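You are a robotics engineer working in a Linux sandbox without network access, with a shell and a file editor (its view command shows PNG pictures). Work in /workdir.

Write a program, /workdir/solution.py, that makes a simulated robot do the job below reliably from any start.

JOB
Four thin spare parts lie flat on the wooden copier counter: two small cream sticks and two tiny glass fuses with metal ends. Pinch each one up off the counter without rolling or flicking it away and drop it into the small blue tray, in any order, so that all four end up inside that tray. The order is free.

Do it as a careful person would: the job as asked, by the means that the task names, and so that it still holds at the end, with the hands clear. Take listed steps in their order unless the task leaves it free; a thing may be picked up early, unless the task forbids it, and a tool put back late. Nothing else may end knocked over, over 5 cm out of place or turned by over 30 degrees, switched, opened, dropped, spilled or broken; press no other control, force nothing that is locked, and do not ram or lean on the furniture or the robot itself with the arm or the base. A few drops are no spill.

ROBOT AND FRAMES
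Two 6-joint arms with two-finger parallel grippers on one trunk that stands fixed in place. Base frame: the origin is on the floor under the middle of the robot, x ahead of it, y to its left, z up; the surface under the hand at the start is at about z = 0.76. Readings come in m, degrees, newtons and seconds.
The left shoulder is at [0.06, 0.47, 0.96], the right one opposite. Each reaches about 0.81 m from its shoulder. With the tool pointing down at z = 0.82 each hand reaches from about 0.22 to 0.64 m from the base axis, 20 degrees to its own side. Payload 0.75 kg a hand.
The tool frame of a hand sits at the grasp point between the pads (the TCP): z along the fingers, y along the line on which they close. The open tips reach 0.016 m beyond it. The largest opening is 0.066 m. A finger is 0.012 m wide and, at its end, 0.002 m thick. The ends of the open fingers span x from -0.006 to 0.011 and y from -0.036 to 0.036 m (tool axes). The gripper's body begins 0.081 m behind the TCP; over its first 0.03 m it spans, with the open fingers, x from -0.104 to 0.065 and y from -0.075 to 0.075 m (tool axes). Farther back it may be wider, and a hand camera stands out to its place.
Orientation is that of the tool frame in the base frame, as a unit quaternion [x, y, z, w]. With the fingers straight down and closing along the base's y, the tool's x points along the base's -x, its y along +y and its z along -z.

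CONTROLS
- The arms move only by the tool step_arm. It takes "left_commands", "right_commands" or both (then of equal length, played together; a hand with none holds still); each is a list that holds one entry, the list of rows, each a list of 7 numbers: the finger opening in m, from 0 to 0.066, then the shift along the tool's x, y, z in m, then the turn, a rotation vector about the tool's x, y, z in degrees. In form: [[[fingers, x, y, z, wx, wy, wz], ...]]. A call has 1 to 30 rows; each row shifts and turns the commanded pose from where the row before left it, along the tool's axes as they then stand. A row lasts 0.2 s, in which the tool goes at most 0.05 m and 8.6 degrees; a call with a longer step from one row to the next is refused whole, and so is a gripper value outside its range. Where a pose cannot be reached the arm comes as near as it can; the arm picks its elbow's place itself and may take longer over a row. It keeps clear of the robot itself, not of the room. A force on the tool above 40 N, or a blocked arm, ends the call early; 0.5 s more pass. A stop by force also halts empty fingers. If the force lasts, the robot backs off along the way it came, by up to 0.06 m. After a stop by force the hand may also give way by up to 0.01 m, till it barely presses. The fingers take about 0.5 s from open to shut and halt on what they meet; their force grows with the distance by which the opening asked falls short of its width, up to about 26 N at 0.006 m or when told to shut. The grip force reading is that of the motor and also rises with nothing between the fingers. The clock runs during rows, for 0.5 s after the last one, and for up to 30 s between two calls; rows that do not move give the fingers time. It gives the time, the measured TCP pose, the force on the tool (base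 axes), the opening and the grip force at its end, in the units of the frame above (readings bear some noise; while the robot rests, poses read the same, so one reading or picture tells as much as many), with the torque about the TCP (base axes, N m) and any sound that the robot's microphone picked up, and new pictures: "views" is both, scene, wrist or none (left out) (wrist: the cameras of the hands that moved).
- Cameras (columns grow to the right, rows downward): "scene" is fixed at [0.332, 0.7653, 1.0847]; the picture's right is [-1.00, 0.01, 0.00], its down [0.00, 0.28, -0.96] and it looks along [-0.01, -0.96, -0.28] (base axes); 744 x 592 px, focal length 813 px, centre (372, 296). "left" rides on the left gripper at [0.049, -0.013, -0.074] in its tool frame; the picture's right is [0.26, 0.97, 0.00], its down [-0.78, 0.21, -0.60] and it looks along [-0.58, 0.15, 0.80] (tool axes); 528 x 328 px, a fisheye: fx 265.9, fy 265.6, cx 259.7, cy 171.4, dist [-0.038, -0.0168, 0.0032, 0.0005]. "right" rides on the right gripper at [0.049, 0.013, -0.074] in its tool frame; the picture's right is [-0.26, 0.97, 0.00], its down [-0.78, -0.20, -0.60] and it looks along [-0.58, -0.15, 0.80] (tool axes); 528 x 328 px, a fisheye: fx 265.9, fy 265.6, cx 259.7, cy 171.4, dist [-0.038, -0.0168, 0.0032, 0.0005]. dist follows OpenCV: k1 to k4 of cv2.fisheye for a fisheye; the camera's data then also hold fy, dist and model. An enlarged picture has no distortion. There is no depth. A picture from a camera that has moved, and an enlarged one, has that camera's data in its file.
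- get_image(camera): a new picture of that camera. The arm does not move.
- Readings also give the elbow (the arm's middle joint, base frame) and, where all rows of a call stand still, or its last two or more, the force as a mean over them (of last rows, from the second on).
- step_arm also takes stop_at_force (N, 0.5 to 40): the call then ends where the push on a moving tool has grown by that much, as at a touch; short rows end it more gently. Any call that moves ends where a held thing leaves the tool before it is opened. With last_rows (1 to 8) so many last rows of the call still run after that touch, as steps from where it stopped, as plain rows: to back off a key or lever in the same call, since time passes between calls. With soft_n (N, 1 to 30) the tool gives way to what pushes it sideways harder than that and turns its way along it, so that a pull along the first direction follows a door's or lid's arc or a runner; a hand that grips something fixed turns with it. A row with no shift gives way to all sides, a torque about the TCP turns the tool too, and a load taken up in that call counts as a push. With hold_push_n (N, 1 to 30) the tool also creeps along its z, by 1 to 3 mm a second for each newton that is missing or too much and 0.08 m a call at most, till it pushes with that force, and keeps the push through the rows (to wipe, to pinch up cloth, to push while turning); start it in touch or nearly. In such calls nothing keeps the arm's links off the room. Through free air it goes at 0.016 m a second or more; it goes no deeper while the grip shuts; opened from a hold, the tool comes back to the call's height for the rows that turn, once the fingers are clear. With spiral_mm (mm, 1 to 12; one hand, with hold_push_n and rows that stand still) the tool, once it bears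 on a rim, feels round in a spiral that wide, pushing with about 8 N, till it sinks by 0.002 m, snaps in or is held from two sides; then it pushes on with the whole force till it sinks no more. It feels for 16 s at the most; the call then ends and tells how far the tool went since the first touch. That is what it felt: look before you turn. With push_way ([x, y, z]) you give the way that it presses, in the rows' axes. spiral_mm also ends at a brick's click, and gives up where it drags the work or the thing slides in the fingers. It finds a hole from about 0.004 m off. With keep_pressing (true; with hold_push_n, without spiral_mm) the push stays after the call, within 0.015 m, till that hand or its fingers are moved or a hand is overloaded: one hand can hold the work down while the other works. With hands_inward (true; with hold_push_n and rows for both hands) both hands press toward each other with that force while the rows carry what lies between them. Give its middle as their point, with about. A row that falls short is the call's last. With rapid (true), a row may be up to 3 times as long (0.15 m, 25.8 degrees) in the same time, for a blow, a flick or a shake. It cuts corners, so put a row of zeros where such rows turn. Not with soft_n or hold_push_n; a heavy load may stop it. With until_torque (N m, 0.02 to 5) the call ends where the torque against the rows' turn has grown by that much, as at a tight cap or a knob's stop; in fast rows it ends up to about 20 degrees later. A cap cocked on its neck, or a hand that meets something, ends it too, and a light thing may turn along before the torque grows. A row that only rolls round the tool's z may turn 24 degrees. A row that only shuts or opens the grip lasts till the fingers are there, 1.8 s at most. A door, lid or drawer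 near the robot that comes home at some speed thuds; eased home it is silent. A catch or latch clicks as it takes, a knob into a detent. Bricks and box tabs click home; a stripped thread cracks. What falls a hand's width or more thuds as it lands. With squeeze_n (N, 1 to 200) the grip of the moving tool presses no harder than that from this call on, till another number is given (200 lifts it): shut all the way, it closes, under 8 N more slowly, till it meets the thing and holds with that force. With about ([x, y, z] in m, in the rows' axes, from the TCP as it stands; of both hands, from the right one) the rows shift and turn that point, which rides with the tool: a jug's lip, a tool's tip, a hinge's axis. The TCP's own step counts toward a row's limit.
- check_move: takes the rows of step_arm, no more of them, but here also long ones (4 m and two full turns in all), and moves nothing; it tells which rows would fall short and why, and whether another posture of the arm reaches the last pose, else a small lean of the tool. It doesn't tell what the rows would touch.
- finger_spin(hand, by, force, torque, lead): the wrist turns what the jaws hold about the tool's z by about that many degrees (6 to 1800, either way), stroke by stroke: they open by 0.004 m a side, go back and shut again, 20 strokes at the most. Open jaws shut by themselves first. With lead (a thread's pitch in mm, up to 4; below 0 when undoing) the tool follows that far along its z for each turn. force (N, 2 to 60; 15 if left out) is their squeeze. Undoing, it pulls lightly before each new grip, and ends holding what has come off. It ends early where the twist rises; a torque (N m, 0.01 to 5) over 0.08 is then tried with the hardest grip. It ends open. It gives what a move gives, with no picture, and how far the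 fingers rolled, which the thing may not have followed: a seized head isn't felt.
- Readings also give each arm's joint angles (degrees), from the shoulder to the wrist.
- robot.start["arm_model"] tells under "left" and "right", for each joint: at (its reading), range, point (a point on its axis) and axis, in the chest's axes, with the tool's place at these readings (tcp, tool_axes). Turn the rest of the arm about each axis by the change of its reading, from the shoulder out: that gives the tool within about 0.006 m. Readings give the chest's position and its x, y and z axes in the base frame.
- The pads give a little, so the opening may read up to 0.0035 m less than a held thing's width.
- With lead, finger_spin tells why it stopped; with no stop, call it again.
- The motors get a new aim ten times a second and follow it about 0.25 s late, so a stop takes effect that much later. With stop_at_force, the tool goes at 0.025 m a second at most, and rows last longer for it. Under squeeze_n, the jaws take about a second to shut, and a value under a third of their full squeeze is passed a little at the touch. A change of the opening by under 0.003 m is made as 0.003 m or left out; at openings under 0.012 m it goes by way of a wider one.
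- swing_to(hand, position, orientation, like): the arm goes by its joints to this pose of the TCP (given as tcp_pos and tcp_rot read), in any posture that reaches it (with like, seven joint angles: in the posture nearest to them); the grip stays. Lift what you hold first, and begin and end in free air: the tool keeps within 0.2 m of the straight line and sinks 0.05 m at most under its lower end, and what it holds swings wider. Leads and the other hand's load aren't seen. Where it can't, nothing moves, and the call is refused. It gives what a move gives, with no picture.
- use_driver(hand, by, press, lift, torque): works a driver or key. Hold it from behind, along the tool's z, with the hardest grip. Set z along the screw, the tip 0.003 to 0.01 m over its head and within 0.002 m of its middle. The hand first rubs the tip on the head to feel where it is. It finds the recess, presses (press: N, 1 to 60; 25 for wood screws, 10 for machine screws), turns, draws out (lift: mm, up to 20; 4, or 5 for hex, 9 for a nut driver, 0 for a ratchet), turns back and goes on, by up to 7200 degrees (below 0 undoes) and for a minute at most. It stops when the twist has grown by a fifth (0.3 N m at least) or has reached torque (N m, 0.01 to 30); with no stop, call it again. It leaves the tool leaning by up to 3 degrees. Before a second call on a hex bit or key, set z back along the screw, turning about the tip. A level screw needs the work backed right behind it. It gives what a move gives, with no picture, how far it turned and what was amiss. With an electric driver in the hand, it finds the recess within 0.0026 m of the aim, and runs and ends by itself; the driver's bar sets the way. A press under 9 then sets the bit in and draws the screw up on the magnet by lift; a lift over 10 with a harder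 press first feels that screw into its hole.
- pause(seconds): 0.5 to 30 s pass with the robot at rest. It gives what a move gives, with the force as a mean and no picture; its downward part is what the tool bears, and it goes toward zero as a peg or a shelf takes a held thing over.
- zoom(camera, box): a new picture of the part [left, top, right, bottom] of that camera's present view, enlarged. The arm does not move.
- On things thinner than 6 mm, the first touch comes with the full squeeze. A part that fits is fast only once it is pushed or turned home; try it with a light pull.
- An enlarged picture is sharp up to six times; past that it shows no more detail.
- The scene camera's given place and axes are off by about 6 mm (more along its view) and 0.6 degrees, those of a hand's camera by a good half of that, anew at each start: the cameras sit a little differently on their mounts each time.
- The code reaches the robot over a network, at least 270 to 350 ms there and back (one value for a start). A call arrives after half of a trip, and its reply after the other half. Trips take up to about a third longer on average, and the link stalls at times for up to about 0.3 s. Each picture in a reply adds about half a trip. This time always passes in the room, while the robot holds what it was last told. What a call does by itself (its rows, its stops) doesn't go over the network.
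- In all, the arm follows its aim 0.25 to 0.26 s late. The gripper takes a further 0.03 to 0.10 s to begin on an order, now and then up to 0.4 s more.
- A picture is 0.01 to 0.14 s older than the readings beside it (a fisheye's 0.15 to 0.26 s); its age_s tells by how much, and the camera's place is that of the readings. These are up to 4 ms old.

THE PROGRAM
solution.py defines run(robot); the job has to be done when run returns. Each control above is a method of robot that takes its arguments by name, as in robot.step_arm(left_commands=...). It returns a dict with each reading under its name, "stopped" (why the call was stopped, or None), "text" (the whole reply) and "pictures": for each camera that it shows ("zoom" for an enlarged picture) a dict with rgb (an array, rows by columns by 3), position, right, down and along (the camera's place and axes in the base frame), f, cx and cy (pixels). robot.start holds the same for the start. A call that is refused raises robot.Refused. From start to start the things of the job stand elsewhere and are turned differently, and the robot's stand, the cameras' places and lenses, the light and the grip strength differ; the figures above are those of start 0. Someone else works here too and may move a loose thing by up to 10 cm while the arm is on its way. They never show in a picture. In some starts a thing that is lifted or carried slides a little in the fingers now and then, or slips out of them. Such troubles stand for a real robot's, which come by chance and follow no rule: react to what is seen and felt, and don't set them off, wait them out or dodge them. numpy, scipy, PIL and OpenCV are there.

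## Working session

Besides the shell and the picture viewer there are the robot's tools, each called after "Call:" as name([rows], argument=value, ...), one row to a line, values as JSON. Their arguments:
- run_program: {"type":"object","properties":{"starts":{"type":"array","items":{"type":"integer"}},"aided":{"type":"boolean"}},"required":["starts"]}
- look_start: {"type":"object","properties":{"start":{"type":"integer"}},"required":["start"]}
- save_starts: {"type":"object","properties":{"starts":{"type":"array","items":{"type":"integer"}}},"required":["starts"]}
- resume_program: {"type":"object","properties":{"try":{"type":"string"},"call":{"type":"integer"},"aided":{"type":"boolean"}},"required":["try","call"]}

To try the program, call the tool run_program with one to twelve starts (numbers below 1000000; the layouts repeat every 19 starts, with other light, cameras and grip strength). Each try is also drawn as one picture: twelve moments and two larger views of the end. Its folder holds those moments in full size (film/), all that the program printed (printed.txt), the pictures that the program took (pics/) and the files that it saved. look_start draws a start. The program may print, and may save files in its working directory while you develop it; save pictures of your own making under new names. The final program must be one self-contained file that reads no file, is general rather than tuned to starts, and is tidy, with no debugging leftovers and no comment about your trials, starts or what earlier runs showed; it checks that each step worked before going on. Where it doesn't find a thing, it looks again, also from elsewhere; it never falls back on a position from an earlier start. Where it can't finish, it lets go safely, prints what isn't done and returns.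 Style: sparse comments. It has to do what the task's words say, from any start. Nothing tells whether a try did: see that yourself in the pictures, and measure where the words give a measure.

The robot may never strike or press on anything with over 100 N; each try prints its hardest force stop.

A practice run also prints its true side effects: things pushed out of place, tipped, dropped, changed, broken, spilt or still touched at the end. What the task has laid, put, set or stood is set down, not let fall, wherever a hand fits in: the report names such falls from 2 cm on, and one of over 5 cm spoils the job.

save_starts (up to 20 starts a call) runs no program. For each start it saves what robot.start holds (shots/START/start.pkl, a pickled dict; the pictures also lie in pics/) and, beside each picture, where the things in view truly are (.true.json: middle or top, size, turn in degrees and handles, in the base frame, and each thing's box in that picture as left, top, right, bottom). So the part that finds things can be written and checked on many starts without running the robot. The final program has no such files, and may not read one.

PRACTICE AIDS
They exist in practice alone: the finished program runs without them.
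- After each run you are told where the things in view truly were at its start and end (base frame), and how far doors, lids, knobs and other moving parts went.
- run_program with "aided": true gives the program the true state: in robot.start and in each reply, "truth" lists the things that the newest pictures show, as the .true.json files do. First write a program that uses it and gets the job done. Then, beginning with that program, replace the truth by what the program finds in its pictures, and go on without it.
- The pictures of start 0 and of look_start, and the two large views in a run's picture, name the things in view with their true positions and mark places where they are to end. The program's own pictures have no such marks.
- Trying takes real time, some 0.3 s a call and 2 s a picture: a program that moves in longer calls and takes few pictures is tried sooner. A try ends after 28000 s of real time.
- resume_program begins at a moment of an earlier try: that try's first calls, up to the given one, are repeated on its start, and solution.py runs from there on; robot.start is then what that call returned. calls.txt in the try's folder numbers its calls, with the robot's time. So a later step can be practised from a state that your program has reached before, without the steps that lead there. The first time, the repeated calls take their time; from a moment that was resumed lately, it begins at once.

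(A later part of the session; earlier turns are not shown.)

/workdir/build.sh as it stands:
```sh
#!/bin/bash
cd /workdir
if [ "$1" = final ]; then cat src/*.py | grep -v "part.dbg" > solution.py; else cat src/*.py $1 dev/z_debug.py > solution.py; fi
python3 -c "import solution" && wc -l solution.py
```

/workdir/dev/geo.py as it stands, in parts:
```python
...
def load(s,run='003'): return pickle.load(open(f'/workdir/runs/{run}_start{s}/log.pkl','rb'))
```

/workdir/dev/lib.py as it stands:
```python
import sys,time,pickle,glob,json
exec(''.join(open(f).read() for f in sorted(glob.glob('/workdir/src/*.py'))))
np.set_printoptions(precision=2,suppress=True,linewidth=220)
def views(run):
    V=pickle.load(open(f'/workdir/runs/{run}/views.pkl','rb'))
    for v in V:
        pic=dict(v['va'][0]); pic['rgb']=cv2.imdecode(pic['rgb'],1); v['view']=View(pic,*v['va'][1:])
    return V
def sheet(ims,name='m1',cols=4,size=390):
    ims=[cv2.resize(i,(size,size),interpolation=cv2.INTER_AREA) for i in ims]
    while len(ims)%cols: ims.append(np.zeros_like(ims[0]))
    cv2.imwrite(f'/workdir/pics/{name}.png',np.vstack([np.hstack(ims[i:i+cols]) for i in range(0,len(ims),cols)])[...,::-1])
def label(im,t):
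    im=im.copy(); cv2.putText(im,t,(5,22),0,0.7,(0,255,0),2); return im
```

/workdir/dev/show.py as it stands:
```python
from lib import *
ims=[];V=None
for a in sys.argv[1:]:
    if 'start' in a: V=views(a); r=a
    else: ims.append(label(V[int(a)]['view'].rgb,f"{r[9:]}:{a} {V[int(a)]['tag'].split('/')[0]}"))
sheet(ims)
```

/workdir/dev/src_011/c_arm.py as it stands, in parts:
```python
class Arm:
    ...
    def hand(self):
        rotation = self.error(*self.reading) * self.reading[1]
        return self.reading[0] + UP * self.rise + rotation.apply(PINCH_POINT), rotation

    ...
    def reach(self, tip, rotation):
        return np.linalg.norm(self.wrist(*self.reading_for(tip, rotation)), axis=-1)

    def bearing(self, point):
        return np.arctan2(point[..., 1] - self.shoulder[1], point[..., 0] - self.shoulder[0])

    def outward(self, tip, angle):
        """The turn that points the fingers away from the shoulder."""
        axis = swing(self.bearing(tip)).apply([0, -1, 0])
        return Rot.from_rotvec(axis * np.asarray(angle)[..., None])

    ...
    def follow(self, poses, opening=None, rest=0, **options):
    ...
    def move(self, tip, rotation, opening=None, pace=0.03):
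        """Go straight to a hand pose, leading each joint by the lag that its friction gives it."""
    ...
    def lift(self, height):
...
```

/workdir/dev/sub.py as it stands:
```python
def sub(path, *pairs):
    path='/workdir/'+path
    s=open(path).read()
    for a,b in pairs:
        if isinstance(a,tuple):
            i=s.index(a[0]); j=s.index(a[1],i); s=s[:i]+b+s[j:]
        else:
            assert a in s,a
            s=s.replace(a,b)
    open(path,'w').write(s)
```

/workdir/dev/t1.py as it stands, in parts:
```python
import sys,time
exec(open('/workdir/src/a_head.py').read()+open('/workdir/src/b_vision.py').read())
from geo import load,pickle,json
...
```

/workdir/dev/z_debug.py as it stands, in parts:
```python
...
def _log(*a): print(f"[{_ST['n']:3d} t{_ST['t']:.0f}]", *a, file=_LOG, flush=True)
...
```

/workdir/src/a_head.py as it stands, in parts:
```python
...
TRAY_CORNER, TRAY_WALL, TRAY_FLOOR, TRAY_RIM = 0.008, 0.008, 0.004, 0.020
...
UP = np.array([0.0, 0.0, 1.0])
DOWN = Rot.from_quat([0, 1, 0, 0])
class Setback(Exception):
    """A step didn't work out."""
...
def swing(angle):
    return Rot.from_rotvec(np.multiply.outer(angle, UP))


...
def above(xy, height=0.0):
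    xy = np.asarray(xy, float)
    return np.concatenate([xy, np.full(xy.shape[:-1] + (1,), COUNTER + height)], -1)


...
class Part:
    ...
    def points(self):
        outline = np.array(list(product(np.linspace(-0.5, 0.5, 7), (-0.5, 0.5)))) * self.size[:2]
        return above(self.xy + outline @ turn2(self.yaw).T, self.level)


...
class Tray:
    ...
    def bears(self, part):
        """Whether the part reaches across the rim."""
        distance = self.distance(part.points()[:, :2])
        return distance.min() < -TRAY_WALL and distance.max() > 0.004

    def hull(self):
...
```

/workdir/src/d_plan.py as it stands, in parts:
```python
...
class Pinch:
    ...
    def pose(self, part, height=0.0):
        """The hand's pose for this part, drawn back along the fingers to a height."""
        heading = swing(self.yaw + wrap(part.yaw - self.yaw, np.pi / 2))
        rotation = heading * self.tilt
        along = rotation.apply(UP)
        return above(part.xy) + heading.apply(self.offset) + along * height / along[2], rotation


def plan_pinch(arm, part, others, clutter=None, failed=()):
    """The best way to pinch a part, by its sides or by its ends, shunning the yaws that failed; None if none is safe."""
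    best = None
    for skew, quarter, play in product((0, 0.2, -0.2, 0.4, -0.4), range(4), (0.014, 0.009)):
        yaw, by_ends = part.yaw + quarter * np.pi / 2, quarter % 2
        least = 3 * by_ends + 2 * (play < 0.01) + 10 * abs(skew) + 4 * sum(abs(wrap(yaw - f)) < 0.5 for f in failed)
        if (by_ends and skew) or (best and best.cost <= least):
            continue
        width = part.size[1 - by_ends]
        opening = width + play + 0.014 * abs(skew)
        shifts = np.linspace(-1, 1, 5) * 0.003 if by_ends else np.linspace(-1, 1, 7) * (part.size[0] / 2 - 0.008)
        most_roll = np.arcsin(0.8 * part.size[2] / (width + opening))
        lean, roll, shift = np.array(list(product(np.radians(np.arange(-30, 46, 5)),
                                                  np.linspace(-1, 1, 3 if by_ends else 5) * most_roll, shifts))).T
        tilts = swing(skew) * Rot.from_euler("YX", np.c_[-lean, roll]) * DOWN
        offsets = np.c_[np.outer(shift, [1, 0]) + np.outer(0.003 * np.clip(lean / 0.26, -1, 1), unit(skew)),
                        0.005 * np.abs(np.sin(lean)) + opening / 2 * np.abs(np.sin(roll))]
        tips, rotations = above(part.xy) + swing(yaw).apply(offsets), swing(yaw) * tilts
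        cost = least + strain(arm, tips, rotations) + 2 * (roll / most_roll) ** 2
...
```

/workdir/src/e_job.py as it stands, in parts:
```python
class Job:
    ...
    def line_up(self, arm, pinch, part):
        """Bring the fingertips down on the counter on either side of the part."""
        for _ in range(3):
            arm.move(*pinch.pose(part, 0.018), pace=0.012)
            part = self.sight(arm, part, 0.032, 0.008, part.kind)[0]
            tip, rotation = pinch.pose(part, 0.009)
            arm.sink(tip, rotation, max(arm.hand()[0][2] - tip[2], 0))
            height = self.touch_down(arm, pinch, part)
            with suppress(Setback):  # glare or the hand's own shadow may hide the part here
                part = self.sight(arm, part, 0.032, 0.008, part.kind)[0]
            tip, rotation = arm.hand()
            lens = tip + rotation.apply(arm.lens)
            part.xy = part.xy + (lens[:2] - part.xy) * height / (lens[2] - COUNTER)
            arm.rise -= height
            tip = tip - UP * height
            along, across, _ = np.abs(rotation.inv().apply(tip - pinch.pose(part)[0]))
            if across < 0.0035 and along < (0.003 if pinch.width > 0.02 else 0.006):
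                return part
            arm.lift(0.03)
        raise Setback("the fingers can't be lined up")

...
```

View /workdir/pics/m1.png

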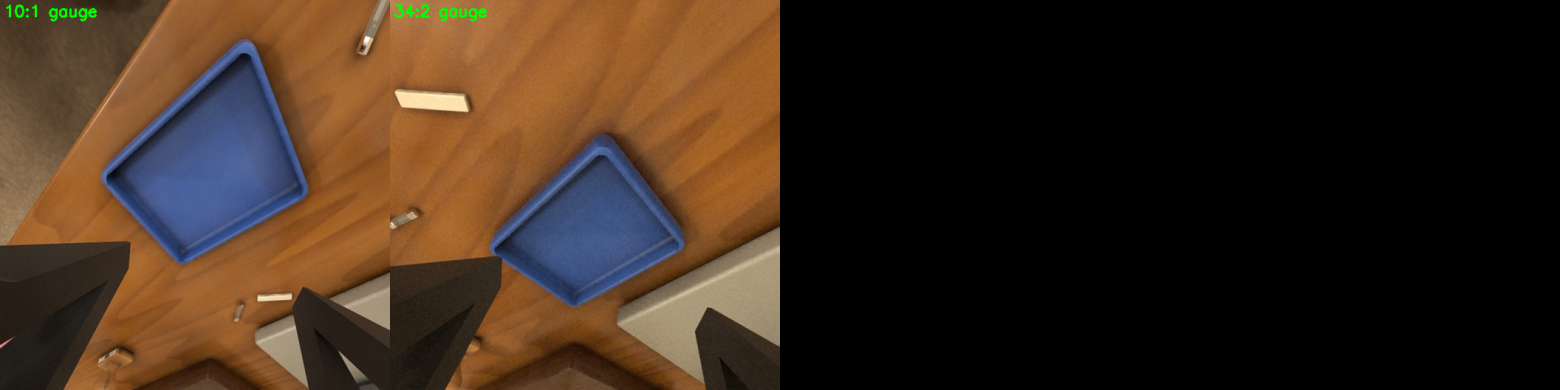

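Call:
run_program(starts=[22,21,26,30])

```text
start 22: the program ran to its end; ended at 314 s after 170 calls; force stops 0; side effects: none; picture: runs/012_start22/film.png
truly, at the start (base frame, m): bridge saddle middle [0.401, 0.302, 0.762], turned 160.0 degrees; label dish top [0.408, 0.088, 0.764], turned -119.0 degrees; bridge saddle middle [0.492, -0.131, 0.762], turned -137.0 degrees; glass fuse middle [0.451, 0.276, 0.763], turned -16.0 degrees; glass fuse middle [0.452, -0.049, 0.763], turned 128.0 degrees; card in a pouch middle [0.4, 0.4, 0.761], turned -87.0 degrees; pouch press lid middle [0.656, 0.49, 0.855], turned to -0.0 degrees (shut 0.0, open 85.0); pouch press power switch middle [0.525, 0.55, 0.787], turned to -0.0 degrees (shut 0.0, open 46.0); pouch press middle [0.659, 0.49, 0.81], turned -90.0 degrees; card in a pouch middle [0.4, 0.57, 0.761], turned -90.0 degrees; label dish middle [0.408, 0.088, 0.77], turned -119.0 degrees; comb punch lever middle [0.729, 0.12, 1.026], turned to -0.0 degrees (shut 0.0, open 60.0); rubber stamp middle [0.48, -0.27, 0.799], turned -90.0 degrees; pouch press plug middle [0.867, 0.42, 0.885], turned -90.0 degrees; comb punch middle [0.68, 0.12, 0.81], turned -90.0 degrees; pouch press cord middle [0.834, 0.447, 0.792]
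truly, at the end (base frame, m): bridge saddle middle [0.402, 0.144, 0.775], turned 160.0 degrees; label dish top [0.408, 0.088, 0.764], turned -119.0 degrees; bridge saddle middle [0.393, 0.087, 0.766], turned 152.0 degrees; glass fuse middle [0.419, 0.109, 0.767], turned 1.0 degrees; glass fuse middle [0.404, 0.06, 0.767], turned 142.0 degrees; index card middle [0.38, -0.38, 0.761], turned -90.0 degrees; rubber stamp middle [0.48, -0.27, 0.799], turned -90.0 degrees; card in a pouch middle [0.4, 0.4, 0.761], turned -87.0 degrees; label dish middle [0.408, 0.088, 0.77], turned -119.0 degrees; card in a pouch middle [0.4, 0.57, 0.761], turned -90.0 degrees; pouch press power switch middle [0.525, 0.55, 0.787], turned to -0.0 degrees (shut 0.0, open 46.0); pouch press lid middle [0.656, 0.49, 0.855], turned to -0.0 degrees (shut 0.0, open 85.0); pouch press middle [0.659, 0.49, 0.81], turned -90.0 degrees; pupil tray middle [0.7, -0.31, 0.78], turned -90.0 degrees
truly, parts that move: pouch press lid turns from 0 (shut) to 85 (open) degrees: -0 at the start, -0 to -0 on the way, -0 at the end; pouch press power switch turns from 0 (shut) to 46 (open) degrees: -0 at the start, -0 to -0 on the way, -0 at the end; comb punch lever turns from 0 (shut) to 60 (open) degrees: -0 at the start, -0 to -0 on the way, -0 at the end
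Setback: staged slip
Setback: staged slip
All parts are in the tray.

start 21: the program ran to its end; ended at 317 s after 176 calls; force stops 0; side effects: none; picture: runs/012_start21/film.png
truly, at the start (base frame, m): bridge saddle middle [0.358, 0.043, 0.762], turned 130.0 degrees; label dish top [0.393, -0.083, 0.764], turned -85.0 degrees; bridge saddle middle [0.481, -0.118, 0.762], turned 83.0 degrees; glass fuse middle [0.542, 0.101, 0.763], turned -101.0 degrees; glass fuse middle [0.49, -0.248, 0.763], turned -34.0 degrees; rubber stamp middle [0.53, -0.37, 0.799], turned -90.0 degrees; label dish middle [0.393, -0.083, 0.77], turned -85.0 degrees; card in a pouch middle [0.45, 0.3, 0.761], turned -87.0 degrees; index card middle [0.43, -0.48, 0.761], turned -90.0 degrees; comb punch lever middle [0.779, 0.02, 1.026], turned to -0.0 degrees (shut 0.0, open 60.0)
truly, at the end (base frame, m): bridge saddle middle [0.39, -0.033, 0.766], turned 98.0 degrees; label dish top [0.393, -0.083, 0.764], turned -85.0 degrees; bridge saddle middle [0.396, -0.107, 0.766], turned 98.0 degrees; glass fuse middle [0.379, -0.06, 0.767], turned -39.0 degrees; glass fuse middle [0.392, -0.072, 0.767], turned 145.0 degrees; card in a pouch middle [0.45, 0.3, 0.761], turned -87.0 degrees; rubber stamp middle [0.53, -0.37, 0.799], turned -90.0 degrees; index card middle [0.43, -0.48, 0.761], turned -90.0 degrees; card in a pouch middle [0.45, 0.47, 0.761], turned -90.0 degrees; pouch press power switch middle [0.575, 0.45, 0.787], turned to -0.0 degrees (shut 0.0, open 46.0); label dish middle [0.393, -0.083, 0.77], turned -85.0 degrees; copier copy button middle [0.427, 0.68, 1.004], slid to -0.0 (shut 0.0, open 0.003); pouch press lid middle [0.706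, 0.39, 0.855], turned to -0.0 degrees (shut 0.0, open 85.0); pouch press middle [0.709, 0.39, 0.81], turned -90.0 degrees
truly, parts that move: comb punch lever turns from 0 (shut) to 60 (open) degrees: -0 at the start, -0 to -0 on the way, -0 at the end; pouch press power switch turns from 0 (shut) to 46 (open) degrees: -0 at the start, -0 to -0 on the way, -0 at the end; copier copy button slides from 0 (shut) to 3 (open) mm: -0 at the start, -0 to -0 on the way, -0 at the end; pouch press lid turns from 0 (shut) to 85 (open) degrees: -0 at the start, -0 to -0 on the way, -0 at the end
Setback: staged slip
Setback: staged slip
All parts are in the tray.

start 26: the program ran to its end; ended at 604 s after 276 calls; force stops 0; side effects: none; picture: runs/012_start26/film.png
truly, at the start (base frame, m): bridge saddle middle [0.328, 0.149, 0.762], turned 108.0 degrees; label dish top [0.379, 0.021, 0.764], turned -103.0 degrees; bridge saddle middle [0.483, -0.175, 0.762], turned 35.0 degrees; glass fuse middle [0.475, 0.221, 0.763], turned -101.0 degrees; glass fuse middle [0.419, -0.267, 0.763], turned -15.0 degrees; label dish middle [0.379, 0.021, 0.77], turned -103.0 degrees; card in a pouch middle [0.4, 0.35, 0.761], turned -87.0 degrees; comb punch lever middle [0.729, 0.07, 1.026], turned to -0.0 degrees (shut 0.0, open 60.0); comb punch middle [0.68, 0.07, 0.81], turned -90.0 degrees; pouch press lid middle [0.656, 0.44, 0.855], turned to -0.0 degrees (shut 0.0, open 85.0); rubber stamp middle [0.48, -0.32, 0.799], turned -90.0 degrees; card in a pouch middle [0.4, 0.52, 0.761], turned -90.0 degrees; pouch press middle [0.659, 0.44, 0.81], turned -90.0 degrees
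truly, at the end (base frame, m): bridge saddle middle [0.354, 0.092, 0.782], turned 109.0 degrees; label dish top [0.379, 0.021, 0.764], turned -103.0 degrees; bridge saddle middle [0.371, 0.001, 0.766], turned 36.0 degrees; glass fuse middle [0.396, 0.038, 0.767], turned -100.0 degrees; glass fuse middle [0.376, 0.021, 0.767], turned -135.0 degrees; card in a pouch middle [0.4, 0.35, 0.761], turned -87.0 degrees; rubber stamp middle [0.48, -0.32, 0.799], turned -90.0 degrees; index card middle [0.38, -0.43, 0.761], turned -90.0 degrees; card in a pouch middle [0.4, 0.52, 0.761], turned -90.0 degrees; pouch press lid middle [0.656, 0.44, 0.855], turned to -0.0 degrees (shut 0.0, open 85.0); label dish middle [0.379, 0.021, 0.77], turned -103.0 degrees; pouch press middle [0.659, 0.44, 0.81], turned -90.0 degrees; pupil tray middle [0.7, -0.36, 0.78], turned -90.0 degrees
truly, parts that move: comb punch lever turns from 0 (shut) to 60 (open) degrees: -0 at the start, -0 to -0 on the way, -0 at the end; pouch press lid turns from 0 (shut) to 85 (open) degrees: -0 at the start, -0 to -0 on the way, -0 at the end; pouch press power switch turns from 0 (shut) to 46 (open) degrees: -0 at the start, -0 to -0 on the way, -0 at the end
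Setback: staged slip
Setback: staged slip
Setback: the fingers can't be lined up
Setback: the part isn't where it was seen
Setback: the part isn't where it was seen
Not done: 1 of the parts not seen in the tray.

start 30: the program ran to its end; ended at 260 s after 137 calls; force stops 0; side effects: none; picture: runs/012_start30/film.png
truly, at the start (base frame, m): bridge saddle middle [0.339, -0.016, 0.762], turned -163.0 degrees; label dish top [0.459, -0.068, 0.764], turned -79.0 degrees; bridge saddle middle [0.314, -0.287, 0.762], turned 36.0 degrees; glass fuse middle [0.351, 0.04, 0.763], turned 148.0 degrees; glass fuse middle [0.309, -0.188, 0.763], turned -162.0 degrees; label dish middle [0.459, -0.068, 0.77], turned -79.0 degrees; rubber stamp middle [0.48, -0.37, 0.799], turned -90.0 degrees; card in a pouch middle [0.4, 0.3, 0.761], turned -87.0 degrees; comb punch lever middle [0.729, 0.02, 1.026], turned to -0.0 degrees (shut 0.0, open 60.0); index card middle [0.38, -0.48, 0.761], turned -90.0 degrees; comb punch middle [0.68, 0.02, 0.81], turned -90.0 degrees
truly, at the end (base frame, m): bridge saddle middle [0.415, -0.042, 0.766], turned 19.0 degrees; label dish top [0.459, -0.068, 0.764], turned -79.0 degrees; bridge saddle middle [0.456, -0.095, 0.766], turned 67.0 degrees; glass fuse middle [0.454, -0.045, 0.767], turned 173.0 degrees; glass fuse middle [0.433, -0.099, 0.767], turned 16.0 degrees; card in a pouch middle [0.4, 0.3, 0.761], turned -87.0 degrees; rubber stamp middle [0.48, -0.37, 0.799], turned -90.0 degrees; card in a pouch middle [0.4, 0.47, 0.761], turned -90.0 degrees; index card middle [0.38, -0.48, 0.761], turned -90.0 degrees; pouch press power switch middle [0.525, 0.45, 0.787], turned to -0.0 degrees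 (shut 0.0, open 46.0); pouch press lid middle [0.656, 0.39, 0.855], turned to -0.0 degrees (shut 0.0, open 85.0); label dish middle [0.459, -0.068, 0.77], turned -79.0 degrees; pouch press middle [0.659, 0.39, 0.81], turned -90.0 degrees; pupil tray middle [0.7, -0.41, 0.78], turned -90.0 degrees
truly, parts that move: comb punch lever turns from 0 (shut) to 60 (open) degrees: -0 at the start, -0 to -0 on the way, -0 at the end; pouch press power switch turns from 0 (shut) to 46 (open) degrees: -0 at the start, -0 to -0 on the way, -0 at the end; pouch press lid turns from 0 (shut) to 85 (open) degrees: -0 at the start, -0 to -0 on the way, -0 at the end
Setback: staged slip
Setback: staged slip
All parts are in the tray.
```

```bash
cd /workdir; python3 dev/summ.py 012_start26 012_start22 | cut -c1-330; grep -n ">> line_up" runs/012_start26/log.txt | cut -c1-60; awk '/>> fetch/{n++} n==3' runs/012_start26/log.txt | grep -v "^.*zoom" | cut -c1-210 | head -70
```

```text
== 012_start26
 |in0 z1 |S |in0 z5 |S
  19 l stick[331. 157.7] m0.30 | yaw19 lean-0 roll0 skew0 off[0. 0. 0.] w8 open22 cost0.3 |touch 0.1 n5 miss[0.3 -0.1 2.4] Fz13.9 |w0.0069 |w0.0 |!! carry staged slip z11 |in0 z12
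  50 l fuse[475.2 229.8] m0.31 | yaw-12 lean-0 roll0 skew0 off[0. 0. 0.] w6 open20 cost0.0 |touch -2.4 n6 miss[-0.7 0. 2.5] Fz16. |w0.0057 |in1 z20
  80 r stick[477.5 -172.7] m0.39 | yaw124 lean-0 roll0 skew0 off[0. 0. 0.] w8 open22 cost0.5 |touch -0.5 n6 miss[-0. 0.8 2.4] Fz10.2 |w0.0074 |in2 z26
 108 r fuse[415. -265.2] m0.45 | yaw72 lean-0 roll0 skew0 off[0. 0. 0.] w6 open20 cost0.1 |touch -0.5 n6 miss[-0.1 -1.3 2.4] Fz18.2 |w0.0057 |w0.0 |!! carry staged slip z30 |in2 z31
 141 r fuse[403.5 -64.9] m0.42 | yaw87 lean10 roll0 skew0 off[2. 0. 0.9] w32 open46 cost3.4 |touch 0.4 n4 miss[0.6 0.5 2.7] Fz11.2 |touch -0.2 n5 miss[-0.6 -0.3 2.7] Fz15.1 |touch -0.2 n4 miss[-0.3 -1.1 2.4] Fz11.5 |!! carry the fingers can't be lined up z41
 182 r fuse[401.7 -66.1] m0.44 | yaw266 lean-0 roll0 skew0 off[0. 0. 0.] w32 open46 cost4.3 |touch -0.2 n6 miss[0.3 -0.6 2.5] Fz14.1 |w0.0315 |in3 z49 |in3 z50 |S |in3 z53 |S |in3 z56 |S |in3 z61 |S
 245 l stick[363.2 106.3] m0.31 |!! carry the part isn't where it was seen z66 |in3 z69 |S |in3 z73 |S
 269 l stick[356.5 108.3] m0.36 |!! carry the part isn't where it was seen z77
== 012_start22
 |in0 z1 |S |in0 z5 |S
  19 l stick[404.9 300.6] m0.35 | yaw248 lean-5 roll0 skew0 off[7. 0. 0.4] w8 open22 cost1.0 |touch 0.2 n5 miss[0.7 1. 2.4] Fz19.5 |w0.0074 |w0.0 |!! carry staged slip z11 |in1 z12
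  47 r fuse[456.5 -50.4] m0.41 | yaw37 lean10 roll0 skew0 off[2. 0. 0.9] w6 open20 cost0.3 |touch 1.7 n7 miss[0.8 1.4 2.6] Fz12.6 |w0.0058 |in2 z18
  77 l fuse[455.8 273.9] m0.46 | yaw255 lean-0 roll0 skew0 off[0. 0. 0.] w6 open20 cost0.4 |touch -0.1 n5 miss[-0.9 0. 2.5] Fz17.2 |w0.0056 |in3 z24
 105 r stick[492.6 -134. ] m0.46 | yaw-49 lean-0 roll0 skew0 off[0. 0. 0.] w8 open22 cost0.5 |touch 2.6 n5 miss[0.8 -0. 2.6] Fz10.1 |w0.0074 |w0.0 |!! carry staged slip z28 |in3 z29
 136 r stick[475. 21.] m0.35 | yaw61 lean30 roll3 skew0 off[-9. 0. 3.1] w8 open22 cost4.8 |touch -1.2 n7 miss[0.6 0.8 2.4] Fz11.2 |w0.007 |HIGH |w0.007 |in4 z37
53:[ 24 t60] >> line_up (., left, pinch yaw19 lean-0 roll0 s
113:[ 56 t118] >> line_up (., left, pinch yaw-12 lean-0 roll
167:[ 85 t168] >> line_up (., right, pinch yaw124 lean-0 rol
220:[114 t216] >> line_up (., right, pinch yaw72 lean-0 roll
280:[146 t276] >> line_up (., right, pinch yaw87 lean10 roll
347:[187 t346] >> line_up (., right, pinch yaw266 lean-0 rol
[ 79 t151] >> fetch (., stick[ 477.5 -172.7] y-55 m0.39 [40.75  9.    0.76  0.62 -0.41 -0.97  0.    0.1  40.    0.57  0.02 90.2 ])
[ 79 t151]    plan_pinch -> None
[ 79 t151]    plan_pinch -> pinch yaw125 lean-0 roll0 skew0 off[0. 0. 0.] w8 open22 cost0.5
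[ 79 t151] >> park (., left)
[ 80 t159]       move l [330. 330. 220.] R[0. 0. 0.] miss [-2.1 -0.2  7.3] D0.397 F [12.6 -7.3  2.6] w66.0 g0.1
[ 80 t159] >> carry (., right, stick[ 477.5 -172.7] y-55 m0.39 [40.75  9.    0.76  0.62 -0.41 -0.97  0.    0.1  40.    0.57  0.02 90.2 ])
[ 80 t159] >> approach (., right, stick[ 477.5 -172.7] y-55 m0.39 [40.75  9.    0.76  0.62 -0.41 -0.97  0.    0.1  40.    0.57  0.02 90.2 ])
[ 81 t161]       move r [ 471.8 -197.   120. ] R[35.5  0.   0. ] miss [ 1.7 -3.2 -0. ] D0.518 F [-15.2 -10.   -1.9] w66.0 g0.0
[ 82 t161]    find_parts -> (stick[ 481.4 -175.1] y-56 m0.31 [40.    8.75  0.96  0.58 -0.36 -1.1   0.    0.07 40.    0.    0.03 39.  ])
[ 82 t161]    find_tray -> None
[ 82 t161]    plan_pinch -> pinch yaw124 lean-0 roll0 skew0 off[0. 0. 0.] w8 open22 cost0.5
[ 83 t166]       move r [ 481.4 -175.1  120. ] R[124.   0.   0.] miss [-2.2  1.3  1.1] D0.532 F [-13.8 -10.8  -1.1] w21.6 g0.0
[ 84 t168]       move r [ 481.4 -175.1   45. ] R[124.   0.   0.] miss [-1.5  0.1 -2. ] D0.518 F [2.1 1.9 6.5] w21.6 g0.0
[ 85 t168]    find_parts -> (stick[ 483.8 -177.3] y-56 m0.31 [40.25  8.25  0.96  0.56 -0.38 -1.2   0.    0.1  39.75  0.3   0.04 19.58])
[ 85 t168]    approach -> (stick[ 483.8 -177.3] y-56 m0.31 [40.25  8.25  0.96  0.56 -0.38 -1.2   0.    0.1  39.75  0.3   0.04 19.58], pinch yaw124 lean-0 roll0 skew0 off[0. 0. 0.] w8 open22 cost0.5, .)
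[ 85 t168] >> line_up (., right, pinch yaw124 lean-0 roll0 skew0 off[0. 0. 0.] w8 open22 cost0.5, stick[ 483.8 -177.3] y-56 m0.31 [40.25  8.25  0.96  0.56 -0.38 -1.2   0.    0.1  39.75  0.3   0.04 19.58])
[ 86 t170]       move r [ 483.8 -177.3   18. ] R[124.3   0.    0. ] miss [-0.8 -1.8 -0.9] D0.517 F [-5.4 -2.   4.5] w21.6 g0.1
[ 87 t170]    find_parts -> (stick[ 484.2 -177.9] y-56 m0.42 [40.75  8.25  0.72  0.51 -0.42 -1.17  0.    0.23 39.5   0.43  0.09 10.98])
[ 88 t172]       move r [ 483.9 -178.2    9. ] R[124.2   0.    0. ] miss [0.6 2.  1.3] D0.516 F [3.6 1.7 4.8] w21.6 g0.0
[ 88 t172] >> touch_down (., right, pinch yaw124 lean-0 roll0 skew0 off[0. 0. 0.] w8 open22 cost0.5, stick[ 484.2 -177.9] y-56 m0.42 [40.75  8.25  0.72  0.51 -0.42 -1.17  0.    0.23 39.5   0.43  0.09 10.98])
[ 89 t173]       move r [ 484.3 -177.4    7.8] R[124.2   0.    0. ] miss [-3.  -1.6 -2.2] D0.516 F [-14.1  -9.5   2.2] w21.6 g0.1
[ 90 t174]       move r [ 483.4 -178.2    3.1] R[124.2   0.    0. ] miss [2.  0.5 1.2] D0.515 F [2.7 0.5 5.2] w21.6 g0.1
[ 91 t175]       move r [ 484.6 -177.8    1.9] R[124.2   0.    0. ] miss [-0.8 -0.5 -0.8] D0.516 F [-10.8  -7.    3.5] w21.6 g0.1
[ 92 t176]       move r [ 484.1 -178.    -1.4] R[124.2   0.    0. ] miss [-0.6  1.3  2.1] D0.515 F [-2.1 -0.6  5.2] w21.6 g0.1
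[ 93 t177]       move r [ 484.  -177.5   -1.9] R[124.2   0.    0. ] miss [-0.1  0.6  1.5] D0.516 F [-16.2 -10.9   7.4] w21.4 g0.2
[ 94 t179]       move r [ 484.1 -177.6   -2.9] R[124.2   0.    0. ] miss [-0.   0.8  2.4] D0.516 F [-17.  -11.1  10.2] w20.9 g0.1
[ 95 t180]    touch_down -> -0.0005
[ 96 t180]    find_parts -> (stick[ 484.6 -178.8] y-56 m0.44 [41.    8.12  0.68  0.47 -0.42 -1.13  0.    0.18 39.    0.48  0.08  8.4 ])
[ 96 t180]    line_up -> stick[ 484.5 -178.5] y-56 m0.44 [41.    8.12  0.68  0.47 -0.42 -1.13  0.    0.18 39.    0.48  0.08  8.4 ]
[ 96 t180] >> grip (., right, pinch yaw124 lean-0 roll0 skew0 off[0. 0. 0.] w8 open22 cost0.5)
[ 97 t184]       grip 0.0 -> 0.0074 12.6 [0.483, -0.1717, 0.7763] [-7.3, -4.0, 7.3]
[ 98 t186]       move r [ 485.8 -175.8   30. ] R[124.5   0.   -0.1] miss [-3.1 -2.6 -3.9] D0.520 F [-0.7  0.9 -8.8] w7.4 g12.5
[ 99 t187]       move r [ 485.8 -175.8   45. ] R[124.5   0.   -0.1] miss [-0.6 -0.3 -0.1] D0.521 F [ 0.   0.4 -8.9] w7.4 g13.1
[ 99 t187] >> put (., right, pinch yaw124 lean-0 roll0 skew0 off[0. 0. 0.] w8 open22 cost0.5, arr, .)
[ 99 t187]    plan_release -> ([371.7  -0.5 770.1], R[124.5  -1.9  -4.6])
[ 99 t187]    blocks -> False
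[100 t190]       move r [371.7  -0.5  45. ] R[124.5  -1.9  -4.6] miss [ 3.4 -4.1  0.4] D0.550 F [-12.3 -19.4   1. ] w7.4 g12.1
[101 t190]    find_tray -> tray[379.6  19.1] y76.6
[102 t192]       move r [373.6  -2.6  28. ] R[124.5  -1.9  -4.6] miss [3.  2.9 3.8] D0.548 F [ 1.  -0.1  5. ] w7.4 g13.0
[103 t194]       move r [373.6  -2.6  10.1] R[124.5  -1.9  -4.6] miss [-0.3  1.3 -0.4] D0.547 F [2.5 3.2 4.6] w7.4 g12.9
[104 t195]       grip 0.016 -> 0.0163 0.1 [0.3689, 0.0016, 0.7854] [0.0, -0.7, 4.8]
[105 t197]       move r [371.5  -2.9  30. ] R[124.4  -2.   -4.5] miss [-0.9 -0.7 -4. ] D0.547 F [11.5 17.1 -7.4] w16.3 g0.1
[106 t199]       move r [371.5  -2.9 120. ] R[124.5  -2.7  -6.4] miss [-0.7  0.7  2.2] D0.554 F [ 0.1  0.4 -8.2] w16.3 g0.1
[106 t199] >> gauge (., right)
[107 t202]       move r [368.9 -27.4 150. ] R[56.8 -6.   0. ] miss [-0.2  1.1  1.7] D0.548 F [14.6 21.7 -0.5] w65.5 g0.0
[108 t202]    correct right [-1.1 -0.3  2.6] rise-0.7 lens [ 43.7  16.5 -88. ]
[108 t202]    tray_contents -> (stick[-23.   3.] y50 m0.00 [0], stick[ 20. -14.] y95 m0.00 [0])
[108 t202]    find_parts -> ()
```

```bash
cd /workdir; grep -n "find_parts" runs/012_start26/log.txt | sed -n '5,8p' | cut -c1-250; grep -E "zoom (3[4-9]|4[01]) " -A1 runs/012_start26/log.txt | grep find_parts | cut -c1-200; cd dev; python3 show.py 012_start26 12 13 20 26 36 37 41 46 53 66 77 012_start22 37
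```

```text
45:[ 21 t52]    find_parts -> (stick[329.1 158.6] y19 m0.31 [40.25  9.    0.97  0.54 -0.33 -1.09  0.    0.02 40.    0.11  0.01 32.78])
51:[ 24 t60]    find_parts -> (stick[328.6 156.9] y19 m0.29 [40.5   8.25  1.04  0.57 -0.33 -1.28  0.    0.02 40.5   0.32  0.01 20.77])
56:[ 26 t62]    find_parts -> (stick[328.7 156.9] y19 m0.30 [40.75  8.5   1.01  0.71 -0.34 -1.36  0.    0.06 40.5   0.39  0.03 14.  ])
66:[ 34 t70]    find_parts -> (stick[329.2 156.8] y19 m0.33 [41.25  8.5   0.92  0.72 -0.36 -1.34  0.    0.09 41.    0.47  0.07 11.  ])
[143 t268]    find_parts -> (fuse[404.2 -66.9] y-3 m0.32 [32.25  5.88  0.93  0.03 -0.28 -1.1   0.    0.07 18.25  0.18  0.5  35.97])
[146 t276]    find_parts -> (fuse[402.7 -68.2] y-8 m0.92 [25.    5.88  0.82 -0.01 -0.28 -1.07  0.    0.92 17.5   0.07  0.65 17.19])
[148 t280]    find_parts -> (fuse[402.9 -68.6] y-8 m1.03 [25.25  6.    0.76  0.05 -0.27 -1.03  0.    1.03 16.75  0.18  0.74 12.  ], fuse[403.5 -56.6] y31 m1.48 [35.    6.63  0.2  -0.36 -0.71 -0.91  0.
[155 t287]    find_parts -> (fuse[408.2 -69.6] y5 m0.40 [28.25  6.25  0.75  0.19 -0.27 -0.93  0.    0.09 17.75  0.43  0.69 11.59])
[158 t292]    find_parts -> (fuse[403.2 -68.8] y-8 m0.98 [25.    6.12  0.81  0.1  -0.27 -1.01  0.    0.98 17.75  0.02  0.7  14.  ])
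[166 t300]    find_parts -> (fuse[410.2 -70.4] y-2 m0.58 [28.75  7.75  0.77  0.26 -0.28 -0.98  1.    0.05 16.75  0.35  0.72  7.99])
[169 t305]    find_parts -> (fuse[402.8 -68.8] y-9 m0.96 [25.    6.12  0.78  0.05 -0.27 -1.01  0.    0.96 17.75  0.02  0.71 14.  ], fuse[419.5 -35.8] y78 m1.06 [29.75  6.12  0.28 -0.14 -0.64 -0.88  1.
[176 t313]    find_parts -> (fuse[409.3 -70.5] y-2 m0.40 [29.75  7.5   0.76  0.28 -0.28 -0.91  1.    0.05 16.75  0.37  0.7   7.99], fuse[394.  -65.5] y-84 m1.18 [23.5   6.75  0.35 -0.   -0.48 -0.78  0
```

View /workdir/pics/m1.png

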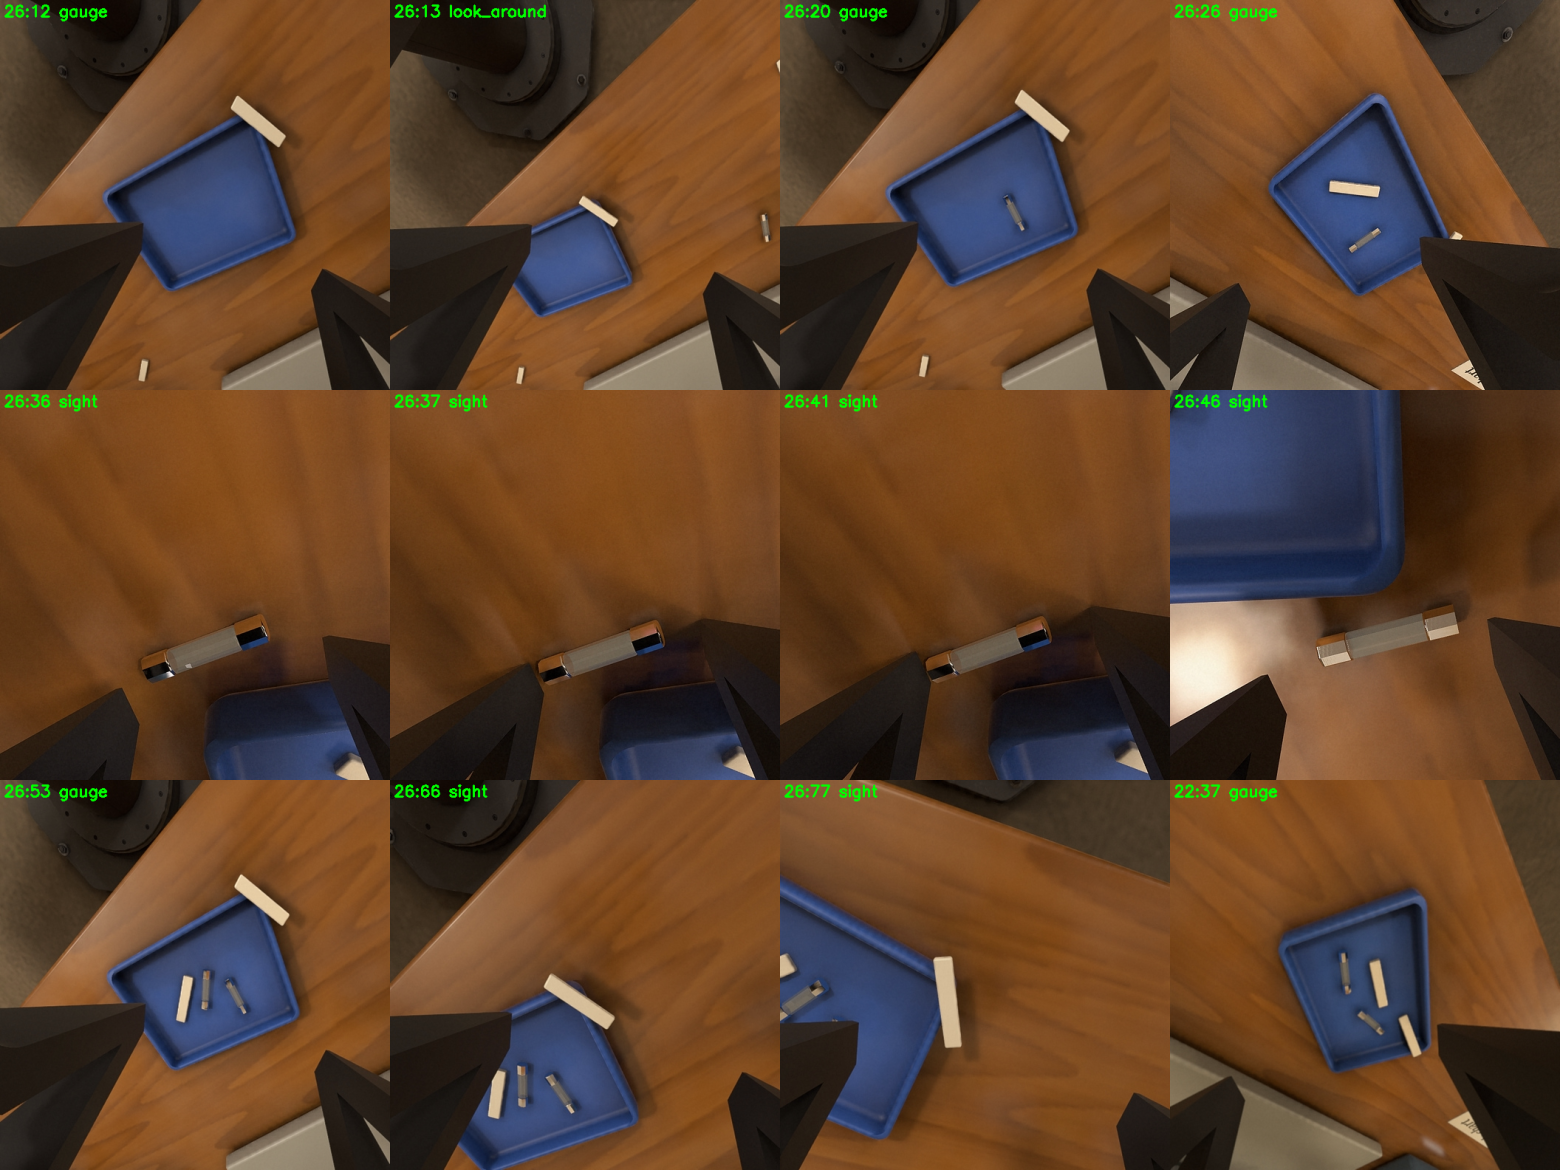

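```bash
cd /workdir/dev; python3 - <<'E'
from sub import sub
sub('src/a_head.py',('''        """Whether the part reaches across the rim."""
        distance = self.distance(part.points()[:, :2])
        return distance.min() < -TRAY_WALL and distance.max() > 0.004
''','''        """Whether the part's middle is over the rim."""
        return abs(self.distance(part.xy) + TRAY_WALL / 2) < 0.007
'''))
sub('src/d_plan.py',("        opening = width + play + 0.014 * abs(skew)\n","        opening = width + play + 0.006 * by_ends + 0.014 * abs(skew)\n"))
sub('src/e_job.py',('''            along, across, _ = np.abs(rotation.inv().apply(tip - pinch.pose(part)[0]))
            if across < 0.0035 and along < (0.003 if pinch.width > 0.02 else 0.006):
''','''            miss = np.abs(rotation.inv().apply(tip - pinch.pose(part)[0]))[:2]
            if (miss < ((0.003, 0.007) if pinch.width > 0.02 else (0.006, 0.0035))).all():
'''))
E
cat > x_far.py <<'E'


# ---- staged troubles, for development only ----
_put0, _far = Job.put, []
def _put(self, arm, pinch, held, clutter):
    if arm.side == "right" and len(_far) < 2 and _last[0].kind not in _far:
        _far.append(_last[0].kind)
        r = (0.705, 0.69)[len(_far) - 1]; y = (-0.16, -0.20)[len(_far) - 1] + _DY(self)
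        spot = np.array([0.06 + np.sqrt(r * r - (y + 0.47) ** 2), y])
        tray = arm.tray; arm.tray = Tray(spot, 0.0)
        tip = above(spot, 0.012)
        for lean in np.radians(np.arange(20, 60, 2)):
            ahead = arm.hand()[1].apply([-1, 0, 0])
            rotation = arm.outward(tip, lean) * swing(arm.bearing(tip) + (0.9 if len(_far) == 1 else -0.3)) * DOWN
            if arm.reach(tip, rotation) < 0.575: break
        arm.tray = tray
        tip[2] -= min(rotation.apply(held)[:, 2].min(), 0)
        arm.lift(0.08); arm.move(tip + UP * 0.05, rotation, pace=0.02); arm.move(tip, rotation, pace=0.01)
        arm.follow([], pinch.width + 0.008, rest=3); arm.lift(0.06); arm.follow([], 0, rest=6)
        _log("STAGED far at", spot * 1000); raise Setback("staged far")
    return _put0(self, arm, pinch, held, clutter)
Job.put = _put
_DY = lambda job: 0.0
_carry0, _last = Job.carry, [None]
def _carry(self, arm, part):
    _last[0] = part; return _carry0(self, arm, part)
Job.carry = _carry
E
cd ..; ./build.sh dev/x_far.py; python3 - <<'E'
import pickle
L=pickle.load(open('/workdir/dev/layouts.pkl','rb'))
for k,v in L.items(): print(k,[(t['name'][:5],[round(float(c),2) for c in t['centre'][:2]]) for t in v if t['name'] in('comb punch','rubber stamp','pupil tray')])
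E
```

```text
1158 solution.py
0 [('rubbe', [0.53, -0.32]), ('comb ', [0.73, 0.07])]
1 [('rubbe', [0.53, -0.32]), ('comb ', [0.73, 0.07])]
2 [('rubbe', [0.53, -0.37]), ('comb ', [0.73, 0.02])]
3 [('rubbe', [0.48, -0.27]), ('comb ', [0.68, 0.12])]
4 [('rubbe', [0.48, -0.37]), ('comb ', [0.68, 0.02])]
5 [('rubbe', [0.48, -0.32]), ('pupil', [0.7, -0.36]), ('comb ', [0.68, 0.07])]
6 [('rubbe', [0.48, -0.37]), ('comb ', [0.68, 0.02])]
7 [('rubbe', [0.48, -0.32]), ('comb ', [0.68, 0.07])]
8 [('rubbe', [0.48, -0.37]), ('comb ', [0.68, 0.02])]
9 [('rubbe', [0.58, -0.32]), ('comb ', [0.78, 0.07])]
10 [('rubbe', [0.53, -0.32]), ('comb ', [0.73, 0.07])]
11 [('rubbe', [0.48, -0.37]), ('pupil', [0.7, -0.41]), ('comb ', [0.68, 0.02])]
12 [('rubbe', [0.58, -0.32]), ('comb ', [0.78, 0.07])]
13 [('rubbe', [0.48, -0.32]), ('comb ', [0.68, 0.07])]
14 [('rubbe', [0.53, -0.32]), ('comb ', [0.73, 0.07])]
15 [('rubbe', [0.48, -0.37]), ('comb ', [0.68, 0.02])]
16 [('rubbe', [0.48, -0.27]), ('comb ', [0.68, 0.12])]
17 [('rubbe', [0.53, -0.27]), ('comb ', [0.73, 0.12])]
18 [('rubbe', [0.48, -0.32]), ('pupil', [0.7, -0.36]), ('comb ', [0.68, 0.07])]
```

```bash
cd /workdir; python3 - <<'E'
import pickle
L=pickle.load(open('/workdir/dev/layouts.pkl','rb'))
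print([t for t in L[5] if t['name'] in('pupil tray','comb punch')])
E
cd dev; python3 - <<'E'
from lib import *
V=views('009_start33')
Z=[i for i,v in enumerate(V[:60]) if v['tag'].startswith(('look_around','survey')) and v['side']=='right']; print(Z)
sheet([label(V[i]['view'].rgb,str(i)) for i in Z[:4]])
E
```

```text
[{'name': 'pupil tray', 'centre': [0.7, -0.36, 0.78], 'size': [0.33, 0.25, 0.04], 'yaw': -90.0, 'tilt': 0, 'foot_top_z': [0.76, 0.8], 'box': [93, 191, 301, 311]}, {'name': 'comb punch', 'centre': [np.float64(0.6799999999999999), np.float64(0.07), 0.81], 'size': [0.34, 0.26, 0.1], 'yaw': -90}]
[7, 8, 32, 33, 35, 36, 37, 38, 45, 46, 51, 52, 58, 59]
```

View /workdir/pics/m1.png

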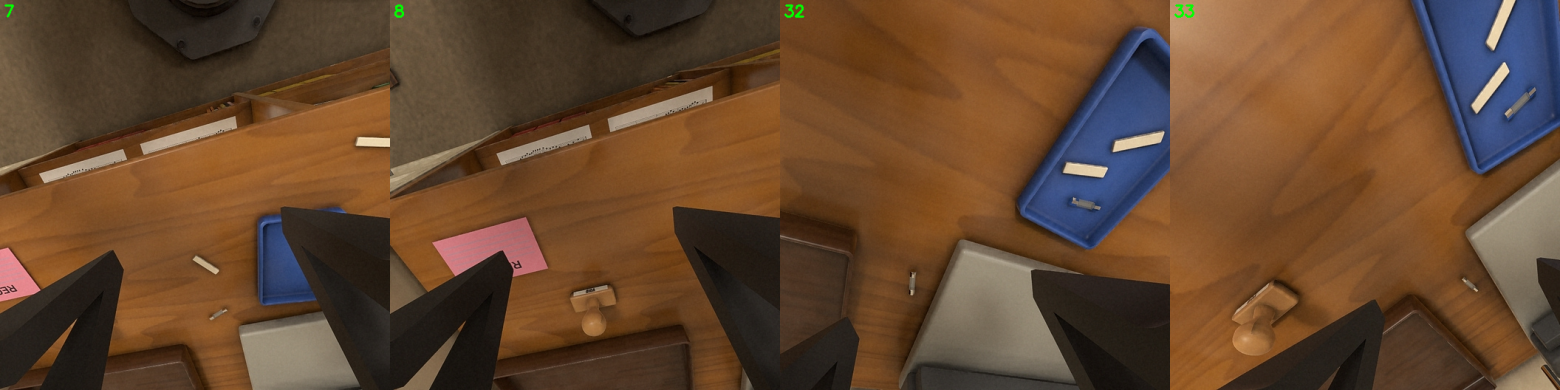

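```bash
cd /workdir; python3 - <<'E'
import sys; sys.path.insert(0,'dev')
from sub import sub
sub('dev/x_far.py',("r = (0.705, 0.69)[len(_far) - 1]; y = (-0.16, -0.20)[len(_far) - 1] + _DY(self)","r = (0.70, 0.675)[len(_far) - 1]; y = (-0.138, -0.148)[len(_far) - 1]"),
("if arm.side == \"right\" and len(_far) < 2 and _last[0].kind not in _far:","if arm.side == \"right\" and len(_far) < 2 and _last[0].kind not in _far:"))
E
./build.sh dev/x_far.py
```

```text
1158 solution.py
```

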